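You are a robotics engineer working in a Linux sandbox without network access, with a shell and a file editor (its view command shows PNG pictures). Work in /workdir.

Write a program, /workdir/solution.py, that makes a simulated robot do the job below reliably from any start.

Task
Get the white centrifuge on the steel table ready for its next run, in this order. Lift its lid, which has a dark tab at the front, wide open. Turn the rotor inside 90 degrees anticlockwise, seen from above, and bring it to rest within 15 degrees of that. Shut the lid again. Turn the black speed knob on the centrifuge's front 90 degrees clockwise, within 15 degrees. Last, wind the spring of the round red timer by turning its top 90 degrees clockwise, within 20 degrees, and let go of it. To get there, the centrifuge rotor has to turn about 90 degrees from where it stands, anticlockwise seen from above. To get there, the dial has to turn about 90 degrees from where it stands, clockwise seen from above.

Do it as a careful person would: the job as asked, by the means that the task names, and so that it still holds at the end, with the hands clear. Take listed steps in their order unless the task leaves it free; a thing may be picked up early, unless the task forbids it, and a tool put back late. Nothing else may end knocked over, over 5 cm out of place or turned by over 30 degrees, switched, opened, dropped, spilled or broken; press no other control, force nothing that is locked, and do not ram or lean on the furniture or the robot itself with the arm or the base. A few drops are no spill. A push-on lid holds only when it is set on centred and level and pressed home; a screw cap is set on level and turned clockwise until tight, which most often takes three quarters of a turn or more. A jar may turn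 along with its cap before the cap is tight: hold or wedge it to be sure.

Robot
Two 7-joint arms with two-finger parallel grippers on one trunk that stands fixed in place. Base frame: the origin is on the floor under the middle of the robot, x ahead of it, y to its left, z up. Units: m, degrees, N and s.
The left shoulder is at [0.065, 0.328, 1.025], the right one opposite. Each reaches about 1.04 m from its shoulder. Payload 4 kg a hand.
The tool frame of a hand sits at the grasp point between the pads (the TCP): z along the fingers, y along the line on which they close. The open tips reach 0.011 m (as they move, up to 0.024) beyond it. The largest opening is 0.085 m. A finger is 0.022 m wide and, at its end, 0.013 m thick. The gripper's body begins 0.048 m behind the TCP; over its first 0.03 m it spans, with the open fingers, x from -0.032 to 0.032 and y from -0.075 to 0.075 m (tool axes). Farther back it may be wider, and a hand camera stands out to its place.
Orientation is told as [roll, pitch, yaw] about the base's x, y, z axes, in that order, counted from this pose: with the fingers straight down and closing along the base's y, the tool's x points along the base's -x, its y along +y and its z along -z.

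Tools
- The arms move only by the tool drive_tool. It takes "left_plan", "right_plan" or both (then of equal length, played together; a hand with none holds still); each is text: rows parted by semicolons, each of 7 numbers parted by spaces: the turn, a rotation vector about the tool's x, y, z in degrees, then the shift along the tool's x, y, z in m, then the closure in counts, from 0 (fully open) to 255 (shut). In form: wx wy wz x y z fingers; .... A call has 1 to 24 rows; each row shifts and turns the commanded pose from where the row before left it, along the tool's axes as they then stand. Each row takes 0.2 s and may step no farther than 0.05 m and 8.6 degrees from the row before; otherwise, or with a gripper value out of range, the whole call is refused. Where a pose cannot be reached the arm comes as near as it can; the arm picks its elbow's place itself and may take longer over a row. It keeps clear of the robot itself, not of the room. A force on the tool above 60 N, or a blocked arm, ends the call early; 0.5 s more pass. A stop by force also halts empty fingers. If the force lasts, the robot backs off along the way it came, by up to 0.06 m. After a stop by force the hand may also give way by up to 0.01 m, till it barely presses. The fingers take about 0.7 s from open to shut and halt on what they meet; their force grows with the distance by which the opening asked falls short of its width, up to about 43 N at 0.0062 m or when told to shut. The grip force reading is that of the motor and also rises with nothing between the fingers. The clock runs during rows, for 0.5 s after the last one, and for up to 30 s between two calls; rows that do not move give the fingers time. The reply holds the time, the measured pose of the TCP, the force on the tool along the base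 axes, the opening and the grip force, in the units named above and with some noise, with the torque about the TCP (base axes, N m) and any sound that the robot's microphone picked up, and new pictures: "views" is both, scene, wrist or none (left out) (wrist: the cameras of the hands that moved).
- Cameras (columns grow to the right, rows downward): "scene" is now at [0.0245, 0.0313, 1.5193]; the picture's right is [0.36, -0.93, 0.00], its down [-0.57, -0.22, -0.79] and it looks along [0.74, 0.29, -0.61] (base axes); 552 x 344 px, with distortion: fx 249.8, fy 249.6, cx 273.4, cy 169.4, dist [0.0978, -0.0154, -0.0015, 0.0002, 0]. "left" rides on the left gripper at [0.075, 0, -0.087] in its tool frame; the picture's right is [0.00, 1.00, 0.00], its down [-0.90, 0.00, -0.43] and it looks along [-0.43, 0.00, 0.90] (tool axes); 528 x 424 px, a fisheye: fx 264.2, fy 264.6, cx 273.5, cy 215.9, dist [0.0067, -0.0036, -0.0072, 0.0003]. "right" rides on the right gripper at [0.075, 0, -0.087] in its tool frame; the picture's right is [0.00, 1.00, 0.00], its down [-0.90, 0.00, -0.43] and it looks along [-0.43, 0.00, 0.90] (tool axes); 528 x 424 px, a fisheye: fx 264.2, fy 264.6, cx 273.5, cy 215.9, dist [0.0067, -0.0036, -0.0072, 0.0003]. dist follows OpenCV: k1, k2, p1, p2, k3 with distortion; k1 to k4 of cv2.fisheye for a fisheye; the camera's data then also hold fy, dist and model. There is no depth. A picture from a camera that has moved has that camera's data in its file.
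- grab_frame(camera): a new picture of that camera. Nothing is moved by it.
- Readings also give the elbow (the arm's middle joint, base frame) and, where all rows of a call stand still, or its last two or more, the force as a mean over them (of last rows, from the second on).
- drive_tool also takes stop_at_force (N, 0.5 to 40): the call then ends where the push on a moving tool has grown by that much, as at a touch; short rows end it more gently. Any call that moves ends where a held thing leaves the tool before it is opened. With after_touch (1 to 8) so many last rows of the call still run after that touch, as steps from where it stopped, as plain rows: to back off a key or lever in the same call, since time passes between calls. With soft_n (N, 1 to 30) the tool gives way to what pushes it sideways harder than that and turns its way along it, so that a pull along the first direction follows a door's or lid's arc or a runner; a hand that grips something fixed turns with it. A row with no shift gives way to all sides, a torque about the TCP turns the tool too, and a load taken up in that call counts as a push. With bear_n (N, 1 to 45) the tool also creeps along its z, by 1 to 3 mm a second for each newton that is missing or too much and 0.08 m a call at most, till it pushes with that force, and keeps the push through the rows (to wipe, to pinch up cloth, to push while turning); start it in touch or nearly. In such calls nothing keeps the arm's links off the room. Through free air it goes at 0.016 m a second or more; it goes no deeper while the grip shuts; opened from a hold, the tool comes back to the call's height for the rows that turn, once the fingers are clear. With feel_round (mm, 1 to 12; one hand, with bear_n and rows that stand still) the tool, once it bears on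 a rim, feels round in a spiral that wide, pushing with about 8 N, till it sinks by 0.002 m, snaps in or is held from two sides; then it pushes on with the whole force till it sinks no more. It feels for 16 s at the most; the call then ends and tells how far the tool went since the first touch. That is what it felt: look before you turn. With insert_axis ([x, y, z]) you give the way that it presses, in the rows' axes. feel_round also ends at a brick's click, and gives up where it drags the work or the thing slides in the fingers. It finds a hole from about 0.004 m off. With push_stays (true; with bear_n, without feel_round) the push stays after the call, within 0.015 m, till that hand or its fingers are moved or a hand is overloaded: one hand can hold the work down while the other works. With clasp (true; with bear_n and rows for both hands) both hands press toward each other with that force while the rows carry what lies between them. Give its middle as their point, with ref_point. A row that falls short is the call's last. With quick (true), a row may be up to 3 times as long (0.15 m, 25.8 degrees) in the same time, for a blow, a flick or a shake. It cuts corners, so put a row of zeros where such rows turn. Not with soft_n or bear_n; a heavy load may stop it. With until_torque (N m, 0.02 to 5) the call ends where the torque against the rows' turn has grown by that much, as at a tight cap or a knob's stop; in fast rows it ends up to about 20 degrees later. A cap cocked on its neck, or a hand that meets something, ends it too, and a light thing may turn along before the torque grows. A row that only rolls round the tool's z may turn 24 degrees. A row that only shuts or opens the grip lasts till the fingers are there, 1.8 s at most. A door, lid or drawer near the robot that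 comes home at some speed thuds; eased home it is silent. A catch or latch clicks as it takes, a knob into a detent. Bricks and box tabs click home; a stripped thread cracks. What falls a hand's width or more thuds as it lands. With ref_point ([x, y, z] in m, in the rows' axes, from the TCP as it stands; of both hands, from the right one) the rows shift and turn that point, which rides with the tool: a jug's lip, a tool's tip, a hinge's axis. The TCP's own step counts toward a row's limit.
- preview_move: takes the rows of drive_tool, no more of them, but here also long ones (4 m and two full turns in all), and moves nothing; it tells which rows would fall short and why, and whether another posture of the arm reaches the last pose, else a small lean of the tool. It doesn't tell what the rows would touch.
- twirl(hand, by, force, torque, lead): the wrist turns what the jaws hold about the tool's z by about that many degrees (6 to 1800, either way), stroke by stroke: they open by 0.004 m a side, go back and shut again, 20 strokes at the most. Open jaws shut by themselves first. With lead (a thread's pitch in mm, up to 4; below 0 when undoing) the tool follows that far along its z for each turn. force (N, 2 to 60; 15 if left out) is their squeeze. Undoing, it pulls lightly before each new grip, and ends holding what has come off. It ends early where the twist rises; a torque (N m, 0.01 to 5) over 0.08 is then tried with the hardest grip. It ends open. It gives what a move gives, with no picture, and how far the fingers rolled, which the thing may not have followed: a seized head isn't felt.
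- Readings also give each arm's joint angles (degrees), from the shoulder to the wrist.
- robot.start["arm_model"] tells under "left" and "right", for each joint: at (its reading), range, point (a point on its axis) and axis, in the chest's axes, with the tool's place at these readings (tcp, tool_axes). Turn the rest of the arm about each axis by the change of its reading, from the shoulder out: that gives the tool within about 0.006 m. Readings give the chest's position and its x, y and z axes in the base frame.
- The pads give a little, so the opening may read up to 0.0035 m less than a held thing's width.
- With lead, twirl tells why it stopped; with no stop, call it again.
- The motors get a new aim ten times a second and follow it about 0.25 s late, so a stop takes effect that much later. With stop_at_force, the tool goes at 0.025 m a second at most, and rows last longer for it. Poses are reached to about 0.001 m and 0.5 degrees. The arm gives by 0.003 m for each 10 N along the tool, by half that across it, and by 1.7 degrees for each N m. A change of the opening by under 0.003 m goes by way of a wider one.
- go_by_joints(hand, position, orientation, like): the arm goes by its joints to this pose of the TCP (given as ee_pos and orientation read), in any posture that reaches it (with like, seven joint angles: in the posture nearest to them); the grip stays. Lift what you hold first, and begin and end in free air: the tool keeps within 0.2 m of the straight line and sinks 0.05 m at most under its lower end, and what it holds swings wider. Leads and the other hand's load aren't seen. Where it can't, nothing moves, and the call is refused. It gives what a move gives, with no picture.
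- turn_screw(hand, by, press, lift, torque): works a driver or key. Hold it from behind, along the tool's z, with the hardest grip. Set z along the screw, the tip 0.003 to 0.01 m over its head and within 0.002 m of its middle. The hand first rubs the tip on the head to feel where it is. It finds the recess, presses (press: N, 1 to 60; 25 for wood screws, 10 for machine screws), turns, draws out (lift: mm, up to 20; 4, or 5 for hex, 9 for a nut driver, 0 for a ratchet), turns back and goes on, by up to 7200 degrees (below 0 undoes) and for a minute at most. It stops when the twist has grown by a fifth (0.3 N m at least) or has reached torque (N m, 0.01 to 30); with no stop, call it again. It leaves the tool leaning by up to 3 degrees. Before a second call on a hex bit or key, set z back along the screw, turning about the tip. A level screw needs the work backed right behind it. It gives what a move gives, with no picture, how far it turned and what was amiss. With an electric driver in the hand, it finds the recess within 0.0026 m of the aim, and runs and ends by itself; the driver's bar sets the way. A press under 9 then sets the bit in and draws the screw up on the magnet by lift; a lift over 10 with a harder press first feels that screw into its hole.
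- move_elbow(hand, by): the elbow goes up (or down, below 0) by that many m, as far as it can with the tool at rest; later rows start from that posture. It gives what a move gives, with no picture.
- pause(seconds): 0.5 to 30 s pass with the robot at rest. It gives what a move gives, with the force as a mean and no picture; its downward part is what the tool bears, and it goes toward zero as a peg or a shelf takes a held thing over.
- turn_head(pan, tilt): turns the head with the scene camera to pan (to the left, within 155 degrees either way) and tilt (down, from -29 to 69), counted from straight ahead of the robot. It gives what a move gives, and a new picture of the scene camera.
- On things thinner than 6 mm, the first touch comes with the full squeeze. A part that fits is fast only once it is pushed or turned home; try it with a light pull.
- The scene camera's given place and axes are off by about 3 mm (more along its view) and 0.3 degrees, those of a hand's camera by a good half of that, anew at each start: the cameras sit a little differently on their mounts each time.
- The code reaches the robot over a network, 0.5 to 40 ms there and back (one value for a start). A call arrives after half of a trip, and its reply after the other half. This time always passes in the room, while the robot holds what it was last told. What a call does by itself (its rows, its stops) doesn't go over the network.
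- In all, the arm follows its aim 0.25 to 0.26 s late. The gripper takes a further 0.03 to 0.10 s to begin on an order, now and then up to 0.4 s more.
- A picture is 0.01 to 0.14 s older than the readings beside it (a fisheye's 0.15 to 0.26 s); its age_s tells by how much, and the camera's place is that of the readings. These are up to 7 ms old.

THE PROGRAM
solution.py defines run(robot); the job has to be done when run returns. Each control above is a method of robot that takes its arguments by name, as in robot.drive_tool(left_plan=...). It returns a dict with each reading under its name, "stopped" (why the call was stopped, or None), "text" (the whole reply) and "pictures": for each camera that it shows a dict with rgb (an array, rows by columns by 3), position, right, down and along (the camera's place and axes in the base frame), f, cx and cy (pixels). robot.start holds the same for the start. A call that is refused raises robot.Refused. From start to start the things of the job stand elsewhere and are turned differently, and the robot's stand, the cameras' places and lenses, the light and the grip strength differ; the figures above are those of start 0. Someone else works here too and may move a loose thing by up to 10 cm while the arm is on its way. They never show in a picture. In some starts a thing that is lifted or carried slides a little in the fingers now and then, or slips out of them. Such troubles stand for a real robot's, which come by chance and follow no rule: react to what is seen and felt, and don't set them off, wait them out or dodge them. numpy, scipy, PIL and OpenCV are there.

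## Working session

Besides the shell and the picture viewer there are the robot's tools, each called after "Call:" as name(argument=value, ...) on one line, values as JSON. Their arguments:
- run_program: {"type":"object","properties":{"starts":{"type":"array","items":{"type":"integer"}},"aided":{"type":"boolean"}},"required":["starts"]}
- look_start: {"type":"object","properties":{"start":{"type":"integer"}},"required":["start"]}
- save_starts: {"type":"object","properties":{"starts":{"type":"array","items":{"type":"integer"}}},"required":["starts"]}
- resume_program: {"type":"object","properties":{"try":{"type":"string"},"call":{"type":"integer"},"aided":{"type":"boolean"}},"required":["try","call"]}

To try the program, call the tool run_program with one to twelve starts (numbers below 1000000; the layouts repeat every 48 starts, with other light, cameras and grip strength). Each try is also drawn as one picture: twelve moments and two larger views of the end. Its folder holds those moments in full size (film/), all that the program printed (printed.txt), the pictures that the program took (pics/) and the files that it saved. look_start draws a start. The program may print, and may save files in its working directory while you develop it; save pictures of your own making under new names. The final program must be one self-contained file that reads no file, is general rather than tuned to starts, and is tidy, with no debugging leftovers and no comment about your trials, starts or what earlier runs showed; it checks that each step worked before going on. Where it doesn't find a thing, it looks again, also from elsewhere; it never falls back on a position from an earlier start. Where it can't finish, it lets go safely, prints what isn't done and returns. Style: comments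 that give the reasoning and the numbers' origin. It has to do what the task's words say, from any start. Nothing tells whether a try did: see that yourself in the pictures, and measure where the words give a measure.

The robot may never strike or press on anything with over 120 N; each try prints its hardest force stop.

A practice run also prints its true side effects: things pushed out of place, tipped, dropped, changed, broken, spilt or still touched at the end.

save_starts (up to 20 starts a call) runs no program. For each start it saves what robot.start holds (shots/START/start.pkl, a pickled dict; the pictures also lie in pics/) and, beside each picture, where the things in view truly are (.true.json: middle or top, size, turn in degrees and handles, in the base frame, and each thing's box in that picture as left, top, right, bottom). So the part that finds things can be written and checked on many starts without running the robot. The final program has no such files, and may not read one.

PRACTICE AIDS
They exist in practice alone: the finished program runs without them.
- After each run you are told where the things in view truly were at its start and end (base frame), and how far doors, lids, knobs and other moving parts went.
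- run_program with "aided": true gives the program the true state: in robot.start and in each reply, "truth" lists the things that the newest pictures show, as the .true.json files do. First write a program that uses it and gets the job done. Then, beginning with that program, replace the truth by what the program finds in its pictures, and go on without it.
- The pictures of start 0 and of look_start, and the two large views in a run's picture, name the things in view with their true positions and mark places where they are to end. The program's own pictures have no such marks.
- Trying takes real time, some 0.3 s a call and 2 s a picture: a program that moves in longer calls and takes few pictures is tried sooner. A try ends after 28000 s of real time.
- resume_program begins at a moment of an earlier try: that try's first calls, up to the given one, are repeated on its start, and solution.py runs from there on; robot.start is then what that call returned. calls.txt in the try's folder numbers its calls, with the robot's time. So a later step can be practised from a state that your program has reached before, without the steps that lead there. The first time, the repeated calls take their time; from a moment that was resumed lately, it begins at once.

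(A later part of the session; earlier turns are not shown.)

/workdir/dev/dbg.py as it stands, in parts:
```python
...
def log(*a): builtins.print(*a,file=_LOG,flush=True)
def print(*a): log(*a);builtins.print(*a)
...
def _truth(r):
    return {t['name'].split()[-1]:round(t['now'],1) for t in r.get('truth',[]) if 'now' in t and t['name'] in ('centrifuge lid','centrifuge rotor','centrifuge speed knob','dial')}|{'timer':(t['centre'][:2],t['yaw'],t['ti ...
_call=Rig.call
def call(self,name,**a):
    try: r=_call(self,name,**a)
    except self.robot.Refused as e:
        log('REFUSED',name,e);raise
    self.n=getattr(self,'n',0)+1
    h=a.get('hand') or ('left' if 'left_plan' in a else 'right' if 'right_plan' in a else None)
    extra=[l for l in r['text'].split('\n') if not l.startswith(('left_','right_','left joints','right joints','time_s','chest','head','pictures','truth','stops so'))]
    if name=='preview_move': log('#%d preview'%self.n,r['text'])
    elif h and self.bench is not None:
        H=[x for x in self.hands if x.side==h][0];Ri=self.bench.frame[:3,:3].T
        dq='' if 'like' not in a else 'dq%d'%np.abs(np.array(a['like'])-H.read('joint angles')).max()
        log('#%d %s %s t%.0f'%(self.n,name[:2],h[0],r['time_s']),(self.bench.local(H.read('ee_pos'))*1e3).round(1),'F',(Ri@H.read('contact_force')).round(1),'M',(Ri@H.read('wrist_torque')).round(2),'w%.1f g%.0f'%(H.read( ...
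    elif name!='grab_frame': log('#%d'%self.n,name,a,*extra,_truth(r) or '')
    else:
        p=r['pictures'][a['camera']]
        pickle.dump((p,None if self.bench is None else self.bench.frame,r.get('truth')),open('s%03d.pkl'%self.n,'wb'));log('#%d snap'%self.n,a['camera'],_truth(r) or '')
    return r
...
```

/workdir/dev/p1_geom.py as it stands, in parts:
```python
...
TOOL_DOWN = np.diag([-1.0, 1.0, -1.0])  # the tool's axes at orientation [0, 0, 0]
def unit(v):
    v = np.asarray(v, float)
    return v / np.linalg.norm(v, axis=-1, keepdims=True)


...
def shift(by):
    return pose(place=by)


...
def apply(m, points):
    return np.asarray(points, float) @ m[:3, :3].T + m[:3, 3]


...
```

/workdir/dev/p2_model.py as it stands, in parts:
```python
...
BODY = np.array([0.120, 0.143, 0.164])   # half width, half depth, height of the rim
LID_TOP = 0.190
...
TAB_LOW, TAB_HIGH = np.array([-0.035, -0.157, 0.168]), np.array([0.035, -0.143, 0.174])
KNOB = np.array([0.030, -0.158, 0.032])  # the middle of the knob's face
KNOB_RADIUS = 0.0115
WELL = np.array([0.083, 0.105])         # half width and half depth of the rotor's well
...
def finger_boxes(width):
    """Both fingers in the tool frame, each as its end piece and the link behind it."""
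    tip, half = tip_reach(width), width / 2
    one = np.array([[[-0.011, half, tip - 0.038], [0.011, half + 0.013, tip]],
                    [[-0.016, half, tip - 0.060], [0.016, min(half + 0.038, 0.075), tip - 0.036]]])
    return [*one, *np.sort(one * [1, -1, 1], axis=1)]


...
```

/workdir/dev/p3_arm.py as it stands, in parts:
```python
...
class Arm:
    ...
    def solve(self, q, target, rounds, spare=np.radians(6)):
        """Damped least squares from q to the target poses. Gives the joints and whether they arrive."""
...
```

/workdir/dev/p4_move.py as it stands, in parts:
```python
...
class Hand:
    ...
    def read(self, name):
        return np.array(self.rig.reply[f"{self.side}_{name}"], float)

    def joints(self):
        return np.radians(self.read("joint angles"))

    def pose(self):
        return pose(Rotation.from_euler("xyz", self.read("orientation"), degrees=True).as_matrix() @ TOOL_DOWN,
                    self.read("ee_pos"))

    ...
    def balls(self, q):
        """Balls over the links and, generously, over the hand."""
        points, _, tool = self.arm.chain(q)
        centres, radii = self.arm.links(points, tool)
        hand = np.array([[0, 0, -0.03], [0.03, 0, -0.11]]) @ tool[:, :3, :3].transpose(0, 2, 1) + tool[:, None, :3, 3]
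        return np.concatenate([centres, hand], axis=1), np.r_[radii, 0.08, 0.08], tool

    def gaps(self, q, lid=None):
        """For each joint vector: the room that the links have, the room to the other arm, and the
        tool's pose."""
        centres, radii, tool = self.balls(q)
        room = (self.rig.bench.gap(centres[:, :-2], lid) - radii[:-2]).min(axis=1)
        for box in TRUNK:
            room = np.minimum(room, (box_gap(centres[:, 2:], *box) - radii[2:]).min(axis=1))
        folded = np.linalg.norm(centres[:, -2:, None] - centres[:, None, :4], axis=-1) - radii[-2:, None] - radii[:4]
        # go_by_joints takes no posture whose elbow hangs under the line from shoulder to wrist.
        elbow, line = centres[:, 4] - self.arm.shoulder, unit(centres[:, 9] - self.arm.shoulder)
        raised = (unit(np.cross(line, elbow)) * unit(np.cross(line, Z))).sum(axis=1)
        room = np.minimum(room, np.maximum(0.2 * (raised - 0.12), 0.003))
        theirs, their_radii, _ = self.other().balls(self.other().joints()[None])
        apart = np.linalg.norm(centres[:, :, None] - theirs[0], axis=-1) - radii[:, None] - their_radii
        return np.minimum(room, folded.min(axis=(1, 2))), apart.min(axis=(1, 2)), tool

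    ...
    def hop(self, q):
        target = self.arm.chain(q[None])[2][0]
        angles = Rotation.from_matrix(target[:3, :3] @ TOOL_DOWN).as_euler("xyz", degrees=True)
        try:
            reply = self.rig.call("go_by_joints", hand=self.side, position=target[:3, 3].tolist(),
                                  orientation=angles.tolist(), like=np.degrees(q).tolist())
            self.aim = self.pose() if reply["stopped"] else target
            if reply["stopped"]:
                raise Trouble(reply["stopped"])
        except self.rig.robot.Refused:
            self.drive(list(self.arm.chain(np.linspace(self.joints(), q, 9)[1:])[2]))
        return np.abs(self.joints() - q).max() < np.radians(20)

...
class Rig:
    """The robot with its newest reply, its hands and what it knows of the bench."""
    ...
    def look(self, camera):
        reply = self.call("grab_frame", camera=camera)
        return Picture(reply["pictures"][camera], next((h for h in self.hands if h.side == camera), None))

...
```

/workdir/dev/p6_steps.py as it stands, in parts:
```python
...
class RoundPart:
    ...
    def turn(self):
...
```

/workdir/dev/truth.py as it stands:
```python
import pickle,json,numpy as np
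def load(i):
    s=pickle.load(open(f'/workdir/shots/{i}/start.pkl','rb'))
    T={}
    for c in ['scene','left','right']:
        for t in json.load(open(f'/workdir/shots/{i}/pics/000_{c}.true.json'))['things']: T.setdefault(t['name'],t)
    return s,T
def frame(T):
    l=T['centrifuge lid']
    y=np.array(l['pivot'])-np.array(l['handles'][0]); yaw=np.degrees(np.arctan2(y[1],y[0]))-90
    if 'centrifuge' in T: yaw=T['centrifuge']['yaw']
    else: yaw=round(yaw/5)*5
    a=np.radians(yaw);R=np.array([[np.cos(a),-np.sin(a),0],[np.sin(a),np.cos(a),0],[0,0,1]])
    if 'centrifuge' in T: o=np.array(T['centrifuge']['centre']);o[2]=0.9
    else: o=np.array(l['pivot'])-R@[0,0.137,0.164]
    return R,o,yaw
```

```bash
cd /workdir/dev; cat > p5_see.py <<'EOF'


# ---------------------------------------------------------------- pictures

class Picture:
    """A camera's picture as `dark` and `red` (both larger where it is more so), NaN where the robot
    itself or the lens's rim is in the way."""

    def __init__(self, rig, camera, data):
        self.place, self.axes = np.array(data["position"]), np.array([data[k] for k in ("right", "down", "along")])
        self.centre, self.focal = np.array([data["cx"], data["cy"]]), np.array([data["f"], data["fy"]])
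        self.dist, self.fisheye = np.array(data["dist"], float), data["model"] == "fisheye"
        rgb = np.asarray(data["rgb"], np.float32)
        height, width = rgb.shape[:2]
        rays = self.rays(np.stack(np.meshgrid(np.arange(2, width, 4), np.arange(2, height, 4)), axis=-1))
        hidden = self.fisheye & (rays @ self.axes[2] < 0.53)
        for hand in rig.hands:
            hidden |= hand.hides(self.place, rays, hand.side == camera)
        blank = np.where(cv2.resize(hidden.astype(np.float32), (width, height)) > 0, np.nan, 0).astype(np.float32)
        # A logarithm and a ratio: neither depends on how bright the picture is.
        self.dark = blank - np.log(rgb.mean(axis=2) + 12)
        self.red = blank + (rgb[..., 0] - rgb[..., 1]) / (rgb[..., 0] + rgb[..., 1] + 24)

    def rays(self, pixels):
        undistort = cv2.fisheye.undistortPoints if self.fisheye else cv2.undistortPoints
        flat = undistort(((pixels - self.centre) / self.focal).reshape(-1, 1, 2), np.eye(3), self.dist)
        return unit(np.insert(flat.reshape(np.shape(pixels)), 2, 1, axis=-1) @ self.axes)

    def project(self, points):
        seen = (points - self.place) @ self.axes.T
        flat, k = seen[..., :2] / np.maximum(seen[..., 2:], 1e-3), self.dist
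        r2 = np.minimum((flat ** 2).sum(axis=-1, keepdims=True) + 1e-12, 4 + 96 * self.fisheye)
        if self.fisheye:
            angle = np.arctan(np.sqrt(r2))
            flat = flat * angle * np.polyval([*k[::-1], 1], angle ** 2) / np.sqrt(r2)
        else:
            tangential = k[[3, 2]] * r2 + 2 * flat * (flat @ k[[3, 2]])[..., None]
            flat = flat * np.polyval([k[4], k[1], k[0], 1], r2) + tangential
        return self.centre + self.focal * flat

    def sample(self, layer, pixels):
        return ndimage.map_coordinates(layer, [pixels[..., 1], pixels[..., 0]], order=1, cval=np.nan)

    def outline(self, corners):
        """Points on the outline of a convex thing, about 2 px apart, and its outward normals."""
        seen = (corners - self.place) @ self.axes.T
        if seen[:, 2].min() < 0.02:
            return np.zeros((0, 3)), np.zeros((0, 2))
        hull = corners[cv2.convexHull((1000 * seen[:, :2] / seen[:, 2:]).astype(np.float32), returnPoints=False)[:, 0]]
        hull = np.vstack([hull, hull[0]])
        along = np.r_[0, np.cumsum(np.linalg.norm(np.diff(self.project(hull), axis=0), axis=1))]
        at = np.linspace(0, along[-1], int(np.clip(along[-1] / 2, 12, 120)), endpoint=False)
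        points, ahead = (np.column_stack([np.interp(at + d, along, v) for v in hull.T]) for d in (0, 0.2))
        tangent = unit(self.project(ahead) - self.project(points) + 1e-9)
        return points, tangent[:, ::-1] * [1, -1]

    def edges(self, layer, pixels, normals, reach):
        """How far along each normal, within `reach` px, the layer falls most steeply, and by how much."""
        offsets = np.arange(-reach - 2, reach + 2.1, 0.5)
        profile = self.sample(layer, pixels[:, None] + offsets[:, None] * normals[:, None])
        fall = profile[:, :-4] - profile[:, 4:]  # over 2 px
        offsets, rows = offsets[2:-2], np.arange(len(pixels))
        best = 2 + np.argmax(np.nan_to_num(fall * np.exp(-0.5 * (offsets / reach) ** 2))[:, 2:-2], axis=1)
        near = best[:, None] + np.arange(-2, 3)
        weight = np.maximum(fall[rows[:, None], near] - 0.5 * fall[rows, best, None], 1e-6)
        return (weight * offsets[near]).sum(axis=1) / weight.sum(axis=1), fall[rows, best]


class Patch:
    """A convex part that is darker (or redder) than what lies round it: its corners, the side from
    which it can be seen, and some points on it and round it."""

    def __init__(self, corners, facing=None, on=(), around=(), layer="dark"):
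        self.corners, self.facing, self.layer = np.array(corners, float), facing, layer
        self.on, self.around = np.array(on, float), np.array(around, float)

    def faces(self, picture, frames):
        if self.facing is None:
            return True
        middle = frames[..., :3, :3] @ self.corners.mean(axis=0) + frames[..., :3, 3]
        return (unit(picture.place - middle) * (frames[..., :3, :3] @ self.facing)).sum(axis=-1) > 0.15

    def contrast(self, picture, frames):
        """For many frames: how much darker it is there than all round it; 0 where it can't be seen."""
        on, around = (picture.sample(picture.dark, picture.project(
            points @ frames[:, :3, :3].transpose(0, 2, 1) + frames[:, None, :3, 3])) for points in (self.on, self.around))
        gain = on.mean(axis=1) - around.max(axis=1) - 0.5 * on.std(axis=1)
        return np.nan_to_num(np.clip(gain, -0.1, 0.5)) * self.faces(picture, frames)


def circle(radius, centre, u=X, v=Y, n=36):
    a = np.linspace(0, 2 * np.pi, n, endpoint=False)[:, None]
    return centre + radius * (np.cos(a) * u + np.sin(a) * v)


def corners_of(low, high):
    return np.array(list(itertools.product(*zip(low, high))))


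def fit_outlines(pictures, patches, frame, spread, reach=6):
    """Shift the frame, and turn it about z, till the patches' outlines lie on edges in the pictures.
    `spread` is how far off it may be (x, y, z in m, turn in rad). Gives the new frame and, for each
    patch, the share of its outline that is confirmed in its best picture."""
    def moved(change):
        return frame @ shift(change[:3]) @ turn(Z, np.degrees(change[3]))

    change, shares = np.zeros(4), np.zeros(len(patches))
    for reach in np.geomspace(reach, 2, 7):
        now, rows, misses = moved(change), [np.diag(1 / np.array(spread))], [-change / spread]
        shares[:] = 0
        for picture, (k, patch) in itertools.product(pictures, enumerate(patches)):
            points, normals = picture.outline(apply(now, patch.corners))
            if not len(points) or not patch.faces(picture, now):
                continue
            pixels = picture.project(points)
            offset, fall = picture.edges(getattr(picture, patch.layer), pixels, normals, reach)
            found = np.isfinite(offset) & (fall > 0.1)
            shares[k] = max(shares[k], np.mean(found & (np.abs(offset) < 1.5)))
            motions = [*now[:3, :3].T, np.cross(Z, points - now[:3, 3])]
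            slopes = np.column_stack([((picture.project(points + 1e-4 * m) - pixels) * normals).sum(axis=1) / 1e-4
                                      for m in motions])
            weight = (1 / np.hypot(1, 3 * offset / reach))[found] / 2
            rows.append(slopes[found] * weight[:, None])
            misses.append(offset[found] * weight)
        change = change + np.linalg.lstsq(np.vstack(rows), np.concatenate(misses), rcond=None)[0]
    return moved(change), shares


# ---------------------------------------------------------------- finding the centrifuge

WINDOW_MIDDLE = np.array([0.0, 0.0, 0.188])
WINDOW = Patch(circle(0.0335, WINDOW_MIDDLE), Z, circle(0.018, WINDOW_MIDDLE, n=6), circle(0.052, WINDOW_MIDDLE, n=10))
TAB = Patch(corners_of(TAB_LOW, TAB_HIGH), None, [[x, -0.153, 0.172] for x in (-0.024, 0, 0.024)],
            [[-0.056, -0.143, 0.178], [0.056, -0.143, 0.178], [0, -0.125, 0.188]])
DISPLAY = Patch(corners_of([-0.072, -0.1435, 0.019], [-0.011, -0.1435, 0.047]), -Y,
                [[-0.063, -0.1435, 0.033], [-0.053, -0.1435, 0.033]], [[-0.09, -0.143, 0.04], [-0.04, -0.143, 0.07]])
KNOB_PATCH = Patch([*circle(KNOB_RADIUS, KNOB, X, Z), *circle(KNOB_RADIUS, KNOB * [1, 0, 1] - BODY * Y, X, Z)], -Y,
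                   [KNOB + 0.004 * Y], [[0.03, -0.143, 0.075], [0.058, -0.143, 0.05]])
WELL_PATCH = Patch(corners_of([*-WELL, 0.162], [*WELL, 0.162]), Z)
SHUT_MACHINE = [WINDOW, TAB, DISPLAY, KNOB_PATCH]
EOF
python3 - <<'EOF'
s=open('p4_move.py').read()
s=s.replace('''    def gaps(self, q, lid=None):''','''    def hides(self, eye, rays, own):
        """Which rays from the eye this arm blocks; for its own camera, the fingers and the palm do."""
        if not own:
            centres, radii, _ = self.balls(self.joints()[None])
            reach = centres[0] - eye
            return (rays @ reach.T > np.sqrt(np.maximum((reach ** 2).sum(axis=1) - radii ** 2, 0))).any(axis=-1)
        tool = self.pose()
        eye, rays = (eye - tool[:3, 3]) @ tool[:3, :3], rays @ tool[:3, :3] + 1e-9
        hidden = rays @ unit([-0.046, 0, -0.059]) > 0  # beyond the plane through the camera and the knuckles
        for low, high in finger_boxes(float(self.read("grip_width"))):
            enter, leave = np.sort([(low - 0.003 - eye) / rays, (high + 0.003 - eye) / rays], axis=0)
            hidden |= enter.max(axis=-1) < leave.min(axis=-1)
        return hidden

    def gaps(self, q, lid=None):''')
s=s.replace('''        return Picture(reply["pictures"][camera], next((h for h in self.hands if h.side == camera), None))''','''        return Picture(self, camera, reply["pictures"][camera])''')
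open('p4_move.py','w').write(s)
s=open('dbg.py').read()
s=s.replace("pickle.dump((p,None if self.bench is None else self.bench.frame,r.get('truth')),","pickle.dump(({**p,'camera':a['camera'],'reply':{k:v for k,v in self.reply.items() if k not in('pictures','truth','text')}},None if self.bench is None else self.bench.frame,r.get('truth')),")
open('dbg.py','w').write(s)
EOF
cat > vis.py <<'EOF'
# offline helpers: load the program's parts and rebuild Picture objects from saved data
import sys,os,glob,re,pickle,time,warnings,types
sys.path.insert(0,'/workdir/dev');warnings.filterwarnings('ignore')
exec(compile(''.join(open(f).read() for f in sorted(glob.glob('/workdir/dev/p[0-9]*_*.py'))),'/tmp/all.py','exec'))
open('/tmp/all.py','w').write(''.join(open(f).read() for f in sorted(glob.glob('/workdir/dev/p[0-9]*_*.py'))))
import truth as TR
np.set_printoptions(suppress=True,linewidth=200,precision=4)
def start_rig(i):
    s,T=TR.load(i);rig=Rig(types.SimpleNamespace(start=s));R,o,_=TR.frame(T);return rig,pose(R,o),T
def start_pics(rig): return [mk(rig,c,rig.reply['pictures'][c]) for c in('scene','left','right')]
def mk(rig,c,d):
    P=Picture(rig,c,d);P.d=d;return P
_R={}
def snap(f,width=0.085):
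    """(Picture, true frame, truth dict) of a saved snap"""
    d,C,T=pickle.load(open(f,'rb'));i=int(re.search(r'start(\d+)',f).group(1))
    if i%48 not in _R: _R[i%48]=start_rig(i%48)
    rig,F,_=_R[i%48];rig.reply=dict(rig.robot.start);cam=d.get('camera')
    if 'reply' in d: rig.reply.update(d['reply']);P=mk(rig,cam,d)
    else:
        hands=rig.hands
        if d['model']=='fisheye':
            Rt=np.c_[[0,1,0],[-0.9035,0,-0.4286],[-0.4286,0,0.9035]];R=np.c_[d['right'],d['down'],d['along']]@Rt.T
            rig.reply.update(left_ee_pos=d['position']-R@[0.075,0,-0.087],left_orientation=Rotation.from_matrix(R@TOOL_DOWN).as_euler('xyz',degrees=True),left_grip_width=width)
            rig.hands=hands[:1]
        else: rig.hands=[]
        P=mk(rig,'left',d);rig.hands=hands
    P.frame=C
    return P,F,{t['name']:t for t in T or []}
def err(F,G):
    D=np.linalg.inv(F)@G;return np.r_[D[:3,3]*1e3,np.degrees(np.arctan2(D[1,0],D[0,0]))].round(2)
def draw(P,patches,F,sc=2,crop=None):
    im=P.d['rgb'][...,::-1].copy();im[np.isnan(P.dark)]=im[np.isnan(P.dark)]//2+np.uint8([80,0,0]);im=cv2.resize(im,None,fx=sc,fy=sc,interpolation=cv2.INTER_CUBIC)
    for pa in patches:
        pts,n=P.outline(apply(F,pa.corners))
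        if len(pts) and pa.faces(P,F):
            for q in (P.project(pts)+0.5)*sc-0.5:
                if np.abs(q).max()<5000: cv2.circle(im,(int(round(q[0])),int(round(q[1]))),0,(0,255,255),-1)
    if crop:
        c=((P.project(apply(F,crop[0]))+0.5)*sc).astype(int);h=crop[1]*sc;im=cv2.getRectSubPix(im,(2*h,2*h),(float(c[0]),float(c[1])))
    return im
def save(ims,cols,f='/tmp/m.png'):
    h=max(i.shape[0] for i in ims);w=max(i.shape[1] for i in ims);M=np.zeros((h*-(-len(ims)//cols),w*cols,3),np.uint8)
    for k,i in enumerate(ims): M[h*(k//cols):h*(k//cols)+i.shape[0],w*(k%cols):w*(k%cols)+i.shape[1]]=i if i.ndim==3 else i[...,None]
    cv2.imwrite(f,M)
EOF
cat > /tmp/v1.py <<'EOF'
exec(open('/workdir/dev/vis.py').read())
ims=[]
for f in ['025_start0/s013','025_start4/s008','025_start0/s043']:
    P,F,T=snap('/workdir/runs/%s.pkl'%f);G,sh=fit_outlines([P],SHUT_MACHINE,F,[.01,.01,.01,.03]);print(err(F,G),sh)
    ims.append(draw(P,SHUT_MACHINE,G,2,([0,-0.14,0.15],140)))
rig,F,T=start_rig(4);t=time.time();Ps=start_pics(rig);print(time.time()-t)
ims+=[draw(P,SHUT_MACHINE,F,1) for P in Ps]
save(ims,3)
EOF
python3 /tmp/v1.py
```

```text
[-0.73 -2.04  3.47  0.12] [1.     0.8558 0.8525 1.    ]
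[ 0.14  1.58  0.52 -0.15] [0.5667 0.9252 0.9    1.    ]
[ 0.82 -3.6   1.77  0.1 ] [1.     0.8857 1.     1.    ]
0.04523801803588867
```

View /tmp/m.png

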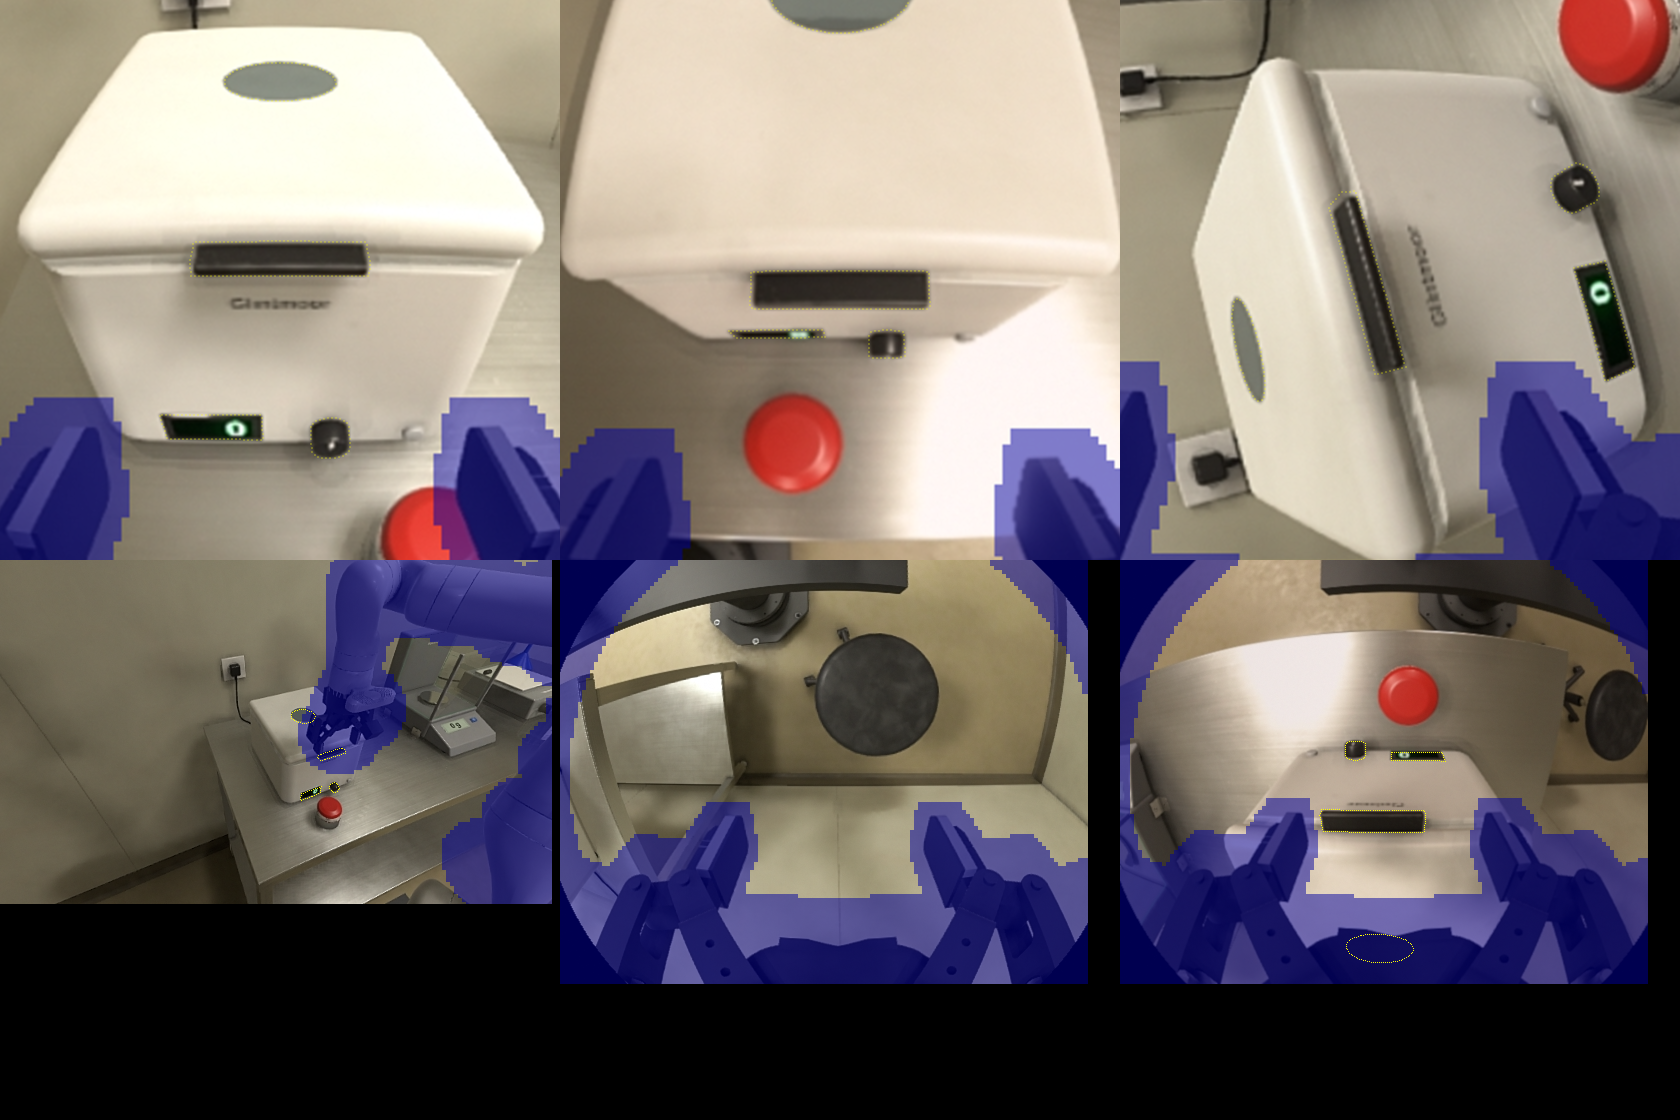

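```bash
cd /workdir/dev; cat > /tmp/v2.py <<'EOF'
exec(open('/workdir/dev/vis.py').read())
data=[];seen=set()
for f in sorted(glob.glob('/workdir/runs/0[12]*_start*/s*.pkl')):
    try: P,F,T=snap(f,0.04)
    except Exception as e: continue
    if not P.fisheye or abs(T.get('centrifuge lid',{'now':0})['now'])>0.2: continue
    i=int(re.search(r'start(\d+)',f).group(1));key=(i,tuple((P.place*20).round()))
    if key in seen: continue
    G,sh=fit_outlines([P],SHUT_MACHINE,F,[.004,.004,.004,.005])
    if (sh>0.5).sum()>=2: seen.add(key);data.append((P,F,G,sh,i))
for i in range(36):
    rig,F,T=start_rig(i)
    for P in start_pics(rig)[1:]:
        G,sh=fit_outlines([P],SHUT_MACHINE,F,[.004,.004,.004,.005])
        if (sh>0.5).sum()>=2: data.append((P,F,G,sh,i))
print(len(data),len({d[4] for d in data}))
E=np.array([err(d[1],d[2]) for d in data]);print(E.mean(0),E.std(0))
def patches(v):
    v=v/1e3
    return [Patch(circle(v[0],[0,v[1],v[2]]),Z),Patch(corners_of([-v[3],v[4],v[5]],[v[3],v[6],v[7]])),Patch(corners_of([v[8],v[9],v[10]],[v[11],v[9],v[12]]),-Y),
      Patch([*circle(v[13],[v[14],v[15],v[16]],X,Z),*circle(v[17],[v[14],-0.143,v[16]],X,Z)],-Y)]
names='wr wy wz tx ty0 tz0 ty1 tz1 dx0 dy dz0 dx1 dz1 kr kx ky kz kr2'.split()
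v=np.array([33.5,0,188,35,-157,168,-143,174,-72,-143.5,19,-11,47,11.5,30,-158,32,11.5]);n=len(v)
def sd(P,pa,G,px):
    pts,_=P.outline(apply(G,pa.corners));poly=P.project(pts).astype(np.float32)
    hull=apply(G,pa.corners);s=(hull-P.place)@P.axes.T;idx=cv2.convexHull((1000*s[:,:2]/s[:,2:]).astype(np.float32),returnPoints=False)[:,0]
    h=hull[idx];poly=P.project(np.vstack([np.linspace(a,b,6)[:-1] for a,b in zip(h,np.roll(h,-1,0))])).astype(np.float32)
    return np.array([cv2.pointPolygonTest(poly,(float(a),float(b)),True) for a,b in px])
Gs=[d[2] for d in data]
for it in range(3):
    A=np.zeros((n+4*len(data),)*2);b=np.zeros(len(A));pas=patches(v);rs=[]
    for j,(P,F,_,sh,i) in enumerate(data):
        G=Gs[j];sl=slice(n+4*j,n+4*j+4);e=err(F,G);w=1/np.array([2.5,2.5,2.5,0.3])**2;A[sl,sl]+=np.diag(w);b[sl]-=w*e
        for k,pa in enumerate(pas):
            if sh[k]<0.5: continue
            pts,nr=P.outline(apply(G,pa.corners));px=P.project(pts);o,fall=P.edges(P.dark,px,nr,2);ok=np.isfinite(o)&(fall>0.15)
            px=(px+o[:,None]*nr)[ok][::2]
            if len(px)<4: continue
            r=sd(P,pa,G,px);J=np.zeros((len(px),len(A)));rs.append((k,np.sqrt(np.mean(r**2))))
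            for m in range(n):
                if (m>2)+(m>7)+(m>12)==k: J[:,m]=(sd(P,patches(v+0.2*np.eye(n)[m])[k],G,px)-r)/0.2
            for m in range(4):
                d=0.1*np.eye(4)[m];J[:,n+4*j+m]=(sd(P,pa,G@shift(d[:3]/1e3)@turn(Z,d[3]),px)-r)/0.1
            w=1/(1+(r/0.6)**2);A+=J.T@(J*w[:,None]);b-=J.T@(r*w)
    A[:n,:n]+=np.eye(n)*0.05;x=np.linalg.solve(A,b);v=v+x[:n]
    Gs=[G@shift(x[n+4*j:n+4*j+3]/1e3)@turn(Z,x[n+4*j+3]) for j,G in enumerate(Gs)]
    rs=np.array(rs);print(dict(zip(names,v.round(1).tolist())),[rs[rs[:,0]==k,1].mean().round(2) for k in range(4)])
E=np.array([err(d[1],G) for d,G in zip(data,Gs)]);print(E.mean(0),E.std(0),np.abs(E).max(0))
EOF
timeout 570 python3 /tmp/v2.py
```

```text
58 19
[-0.4533 -0.4874  0.66    0.0238] [1.212  1.7619 1.9398 0.0493]
{'wr': 34.4, 'wy': 0.7, 'wz': 190.4, 'tx': 34.5, 'ty0': -155.7, 'tz0': 168.8, 'ty1': -141.9, 'tz1': 173.6, 'dx0': -72.5, 'dy': -142.1, 'dz0': 16.9, 'dx1': -11.6, 'dz1': 45.3, 'kr': 10.9, 'kx': 30.2, 'ky': -157.0, 'kz': 31.1, 'kr2': 11.3} [np.float64(0.57), np.float64(1.01), np.float64(0.49), np.float64(0.88)]
{'wr': 34.5, 'wy': 0.9, 'wz': 190.6, 'tx': 34.4, 'ty0': -155.4, 'tz0': 168.7, 'ty1': -141.7, 'tz1': 173.4, 'dx0': -72.5, 'dy': -141.8, 'dz0': 16.4, 'dx1': -11.7, 'dz1': 44.9, 'kr': 10.8, 'kx': 30.2, 'ky': -156.7, 'kz': 30.9, 'kr2': 11.4} [np.float64(0.18), np.float64(0.29), np.float64(0.39), np.float64(0.37)]
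{'wr': 34.5, 'wy': 0.9, 'wz': 190.7, 'tx': 34.3, 'ty0': -155.3, 'tz0': 168.7, 'ty1': -141.6, 'tz1': 173.4, 'dx0': -72.6, 'dy': -141.8, 'dz0': 16.2, 'dx1': -11.7, 'dz1': 44.8, 'kr': 10.8, 'kx': 30.3, 'ky': -156.7, 'kz': 30.7, 'kr2': 11.4} [np.float64(0.15), np.float64(0.2), np.float64(0.38), np.float64(0.33)]
[-0.3148 -0.6122 -0.0467 -0.0003] [1.19   1.5901 1.2678 0.0831] [2.9  3.91 2.6  0.23]
```

```bash
cd /workdir/dev; python3 - <<'EOF'
s=open('p5_see.py').read()
a=s.index("WINDOW_MIDDLE = ")
s=s[:a]+'''BENCH_HEIGHT = 0.9  # that of a standing bench; the search starts from it and the fit then measures it

WINDOW = Patch(circle(0.0345, LID_TOP * Z), Z, circle(0.018, LID_TOP * Z, n=6), circle(0.052, LID_TOP * Z, n=10))
TAB = Patch(corners_of(TAB_LOW, TAB_HIGH), None, [[x, -0.152, 0.172] for x in (-0.022, 0, 0.022)],
            [[-0.056, -0.143, 0.178], [0.056, -0.143, 0.178], [0, -0.125, LID_TOP]])
DISPLAY = Patch(corners_of([-0.0725, -0.143, 0.017], [-0.0115, -0.143, 0.045]), -Y,
                [[-0.063, -0.143, 0.031], [-0.053, -0.143, 0.031]], [[-0.09, -0.143, 0.05], [-0.04, -0.143, 0.075]])
KNOB_PATCH = Patch([*circle(KNOB_RADIUS, KNOB, X, Z), *circle(KNOB_RADIUS, KNOB + 0.015 * Y, X, Z)], -Y,
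                   [KNOB + 0.006 * Y], [[0.03, -0.143, 0.085], [0.058, -0.143, 0.055]])
WELL_PATCH = Patch(corners_of([*-WELL, 0.162], [*WELL, 0.162]), Z)
SHUT_MACHINE = [WINDOW, TAB, DISPLAY, KNOB_PATCH]


def on_plane(picture, pixels, height):
    rays = picture.rays(pixels)
    return picture.place + rays * (height - picture.place[2]) / np.minimum(rays[..., 2:], -1e-3)


def dark_spots(picture, height):
    """Pixels of the spots, a few cm in size, that stand out most on a level plane within reach."""
    grid = np.stack(np.meshgrid(np.arange(0, 1.2, 0.004), np.arange(-1, 1, 0.004), [height]), axis=-1)[:, :, 0]
    pixels = picture.project(grid)
    dark = picture.sample(picture.dark, pixels)
    valid = np.isfinite(dark).astype(np.float32)
    inner, outer = (ndimage.gaussian_filter(np.nan_to_num(dark), s) / (ndimage.gaussian_filter(valid, s) + 1e-6)
                    for s in (4, 10))
    stands_out = (inner - outer) * valid
    peaks = (stands_out == ndimage.maximum_filter(stands_out, 9)) & (stands_out > 0.08)
    return pixels[peaks][np.argsort(outer[peaks] - stands_out[peaks])[:12]]  # dark on bright comes first


def find_machine(pictures, height=BENCH_HEIGHT):
    """The frame of the shut centrifuge, or None. Each dark spot is tried as the lid's window and as
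    its tab, at every heading; the best try has to be confirmed by three of the four outlines."""
    headings = np.array([turn(Z, a) for a in range(0, 360, 4)])
    nudges = 0.006 * np.array(list(itertools.product((-1, 0, 1), (-1, 0, 1), (0,))))
    tries = []
    for picture, patch in itertools.product(pictures, (WINDOW, TAB)):
        middle = patch.corners.mean(axis=0)
        for pixel in dark_spots(picture, height + middle[2]):
            frames = np.tile(headings, (len(nudges), 1, 1, 1))
            frames[..., :3, 3] = (on_plane(picture, pixel, height + middle[2]) + nudges[:, None]
                                  - headings[:, :3, :3] @ middle)
            frames = frames.reshape(-1, 4, 4)
            frames = frames[patch.contrast(picture, frames) > 0.1]
            if len(frames):
                score = sum(p.contrast(view, frames) for view in pictures for p in SHUT_MACHINE)
                tries.append((score.max(), frames[np.argmax(score)]))
    for _, frame in sorted(tries, key=lambda entry: -entry[0])[:4]:
        frame, shares = fit_outlines(pictures, SHUT_MACHINE, frame, [0.02, 0.02, 0.006, 0.1], 10)
        if (shares > 0.5).sum() >= 3:
            return frame
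    return None
'''
open('p5_see.py','w').write(s)
EOF
cat > /tmp/v3.py <<'EOF'
exec(open('/workdir/dev/vis.py').read())
_f=fit_outlines
def fit_outlines(*a):
    r=_f(*a);SH.append(r[1].round(1));return r
E=[]
for i in range(36):
    rig,F,T=start_rig(i);t=time.time();SH=[];G=find_machine(start_pics(rig));print(i,None if G is None else err(F,G),*SH,'%.1fs'%(time.time()-t))
EOF
timeout 570 python3 /tmp/v3.py
```

```text
0 [-3.98  2.79  0.99 -0.03] [1. 1. 1. 1.] 0.6s
1 [-0.25  2.55 -0.17 -0.1 ] [1. 1. 1. 1.] 0.6s
2 [ 1.38  4.6   0.48 -0.12] [1. 1. 1. 1.] 0.6s
3 [-1.92  6.6  -2.19  0.87] [1. 1. 1. 1.] 0.6s
4 None [1.  0.  0.  0.2] [0.  0.2 0.1 0.1] [0.  0.4 0.4 0.1] [0.  0.4 0.5 0.4] 0.8s
5 [ 3.5   3.57 -2.28  0.55] [1. 1. 1. 1.] 0.7s
6 [-0.82  5.47 -2.91 -0.23] [1. 1. 1. 1.] 0.7s
7 None [0.  0.5 0.7 0.5] [0.2 0.1 0.  0.2] [0.5 0.  0.4 0. ] [0.  0.2 0.  0. ] 0.8s
8 [-0.34 15.7  -3.01  1.4 ] [1. 1. 1. 1.] 0.6s
9 [ 57.09 405.13  -0.21 -92.82] [0.  0.2 0.2 0.2] [0.  0.6 0.9 0.8] 0.7s
10 [-4.04  0.32 -0.75  0.78] [1.  1.  0.8 0.8] 0.7s
11 None [0.2 0.1 0.5 0.2] [0.  0.4 0.6 0.5] [0.5 0.  0.4 0.2] [0.  0.2 0.  0. ] 0.7s
12 [-5.17  9.45 -1.81  0.79] [1. 1. 1. 1.] 0.6s
13 [ 1.68 -1.36  1.54 -0.27] [1. 1. 1. 1.] 0.6s
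14 None [0.1 0.3 0.5 0.4] [0.5 0.3 0.1 0. ] [1.  0.  0.  0.2] [0.  0.9 0.  0. ] 0.8s
15 [-1.09 -1.84 -3.3  -0.21] [1. 1. 1. 1.] 0.7s
16 None [0.  0.4 0.8 0.4] [0.1 0.1 0.  0.2] [0.5 0.  0.1 0.3] [0.2 0.2 0.  0. ] 0.8s
17 [ 3.63  0.73  0.73 -0.96] [1. 1. 1. 1.] 0.7s
18 [-0.88  2.72  0.1   0.08] [1. 1. 1. 1.] 0.7s
19 [ 3.66  4.52 -0.78  0.03] [1. 1. 1. 1.] 0.6s
20 [-1.27 -0.26  0.2   0.42] [1. 1. 1. 1.] 0.7s
21 [-0.91  1.84  0.61  0.1 ] [1.  0.9 1.  1. ] 0.7s
22 None [0.3 0.1 1.  0.8] [0.3 0.1 1.  0.8] [0.  0.2 0.2 0.2] [0.6 0.2 0.7 0.1] 1.0s
23 [-0.1   7.71 -4.29  0.47] [1.  0.9 1.  1. ] 0.6s
24 [-2.78 -6.12  1.28  0.7 ] [1.  0.9 0.9 1. ] 0.6s
25 [ 2.22  5.42  1.77 -0.46] [1.  1.  0.9 1. ] 0.8s
26 [-0.55  2.8   3.65 -0.06] [1. 1. 1. 1.] 0.7s
27 [ 0.37 -3.31  1.95  0.42] [1.  1.  0.9 1. ] 0.8s
28 [-0.3   0.93 -0.18  0.57] [1. 1. 1. 1.] 0.7s
29 [-3.53  4.88  2.89 -0.42] [1. 1. 1. 1.] 0.8s
30 [-2.93 -3.84  2.38 -0.12] [1.  0.8 0.9 1. ] 0.7s
31 [ 1.52 -0.33  2.63  0.02] [1. 1. 1. 1.] 0.7s
32 [-5.95 -0.44 -0.89 -0.02] [1. 1. 1. 1.] 0.8s
33 None [0.1 0.2 0.6 0.3] [0.  0.7 0.  0. ] [0.6 0.  0.3 0.1] [0.1 0.1 0.4 0. ] 0.9s
34 [ 0.06  1.25 -1.61  0.35] [1. 1. 1. 1.] 0.7s
35 [-3.94 -2.04 -0.47  0.03] [1.  0.9 0.9 1. ] 0.7s
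```

```bash
cd /workdir/dev; python3 - <<'EOF'
s=open('p5_see.py').read()
s=s.replace("gain = on.mean(axis=1) - around.max(axis=1) - 0.5 * on.std(axis=1)","gain = np.fmin.reduce(on, axis=1) - np.fmax.reduce(around, axis=1)")
s=s.replace("""            shares[k] = max(shares[k], np.mean(found & (np.abs(offset) < 1.5)))
""","""            in_view = max(np.isfinite(offset).sum(), 0.5 * len(offset))
            shares[k] = max(shares[k], (found & (np.abs(offset) < 1.5)).sum() / in_view)
""")
s=s.replace("""        if (shares > 0.5).sum() >= 3:
""","""        contrasts = [max(p.contrast(view, frame[None])[0] for view in pictures) for p in SHUT_MACHINE]
        if ((shares > 0.7) & (np.array(contrasts) > 0.15)).sum() >= 3:
""")
open('p5_see.py','w').write(s)
EOF
cat > /tmp/v3.py <<'EOF'
exec(open('/workdir/dev/vis.py').read())
_f=fit_outlines
def fit_outlines(*a):
    r=_f(*a);SH.append((r[1].round(1).tolist(),[round(float(max(p.contrast(v,r[0][None])[0] for v in a[0])),2) for p in SHUT_MACHINE]));return r
ims=[]
for i in map(int,sys.argv[1:]):
    rig,F,T=start_rig(i);t=time.time();SH=[];Ps=start_pics(rig);G=find_machine(Ps);print(i,None if G is None else err(F,G),*SH[:2],'%.1fs'%(time.time()-t))
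    if G is None: ims+=[draw(P,SHUT_MACHINE,F,1) for P in Ps]
if ims: save(ims[:9],3)
EOF
timeout 570 python3 /tmp/v3.py 4 7 9 11 14 16 22 33 25 0 8 10 19 29
```

```text
4 [ 0.28  0.7  -1.23  0.31] ([0.9, 0.9, 0.9, 1.0], [0.5, 0.5, 0.5, 0.5]) 0.8s
7 None ([0.4, 1.0, 1.0, 0.8], [0.5, 0.5, 0.5, 0.0]) ([0.4, 1.0, 1.0, 0.9], [0.5, 0.5, 0.5, 0.0]) 1.0s
9 None ([0.5, 0.0, 1.0, 1.0], [0.27, 0.0, 0.5, 0.0]) ([0.0, 0.2, 0.2, 0.2], [0.0, 0.5, 0.0, 0.45]) 1.0s
11 None ([0.2, 0.9, 1.0, 1.0], [0.0, 0.5, 0.5, 0.0]) ([0.2, 0.9, 1.0, 0.8], [0.0, 0.5, 0.5, 0.0]) 1.0s
14 None ([0.1, 0.3, 0.5, 0.4], [0.0, 0.4, 0.43, 0.5]) ([0.2, 0.0, 1.0, 1.0], [0.0, 0.0, 0.5, 0.0]) 1.1s
16 [ 0.8  -2.45  3.48 -0.25] ([0.7, 1.0, 1.0, 0.8], [0.5, 0.5, 0.5, 0.0]) 0.9s
22 None ([0.3, 0.3, 1.0, 0.8], [0.5, 0.17, 0.5, 0.5]) ([0.3, 0.3, 1.0, 0.8], [0.5, 0.17, 0.5, 0.5]) 1.1s
33 None ([0.0, 0.2, 0.2, 0.4], [0.0, 0.5, 0.0, 0.49]) ([0.2, 0.0, 1.0, 1.0], [0.36, 0.0, 0.5, 0.0]) 1.0s
25 [ 2.22  5.42  1.77 -0.46] ([1.0, 1.0, 0.9, 1.0], [0.5, 0.5, 0.5, 0.5]) 0.8s
0 [-3.98  2.79  0.99 -0.03] ([1.0, 1.0, 1.0, 1.0], [0.5, 0.5, 0.5, 0.5]) 0.7s
8 [-0.34 15.7  -3.01  1.4 ] ([1.0, 1.0, 1.0, 1.0], [0.5, 0.5, 0.5, 0.5]) 0.7s
10 [-3.38  0.29 -0.67  0.5 ] ([1.0, 1.0, 0.8, 0.9], [0.5, 0.5, 0.5, 0.5]) 0.7s
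19 [ 3.66  4.52 -0.78  0.03] ([1.0, 1.0, 1.0, 1.0], [0.5, 0.5, 0.5, 0.5]) 0.6s
29 [-3.88  4.93  2.85 -0.2 ] ([1.0, 1.0, 0.9, 1.0], [0.5, 0.5, 0.5, 0.5]) 0.7s
```

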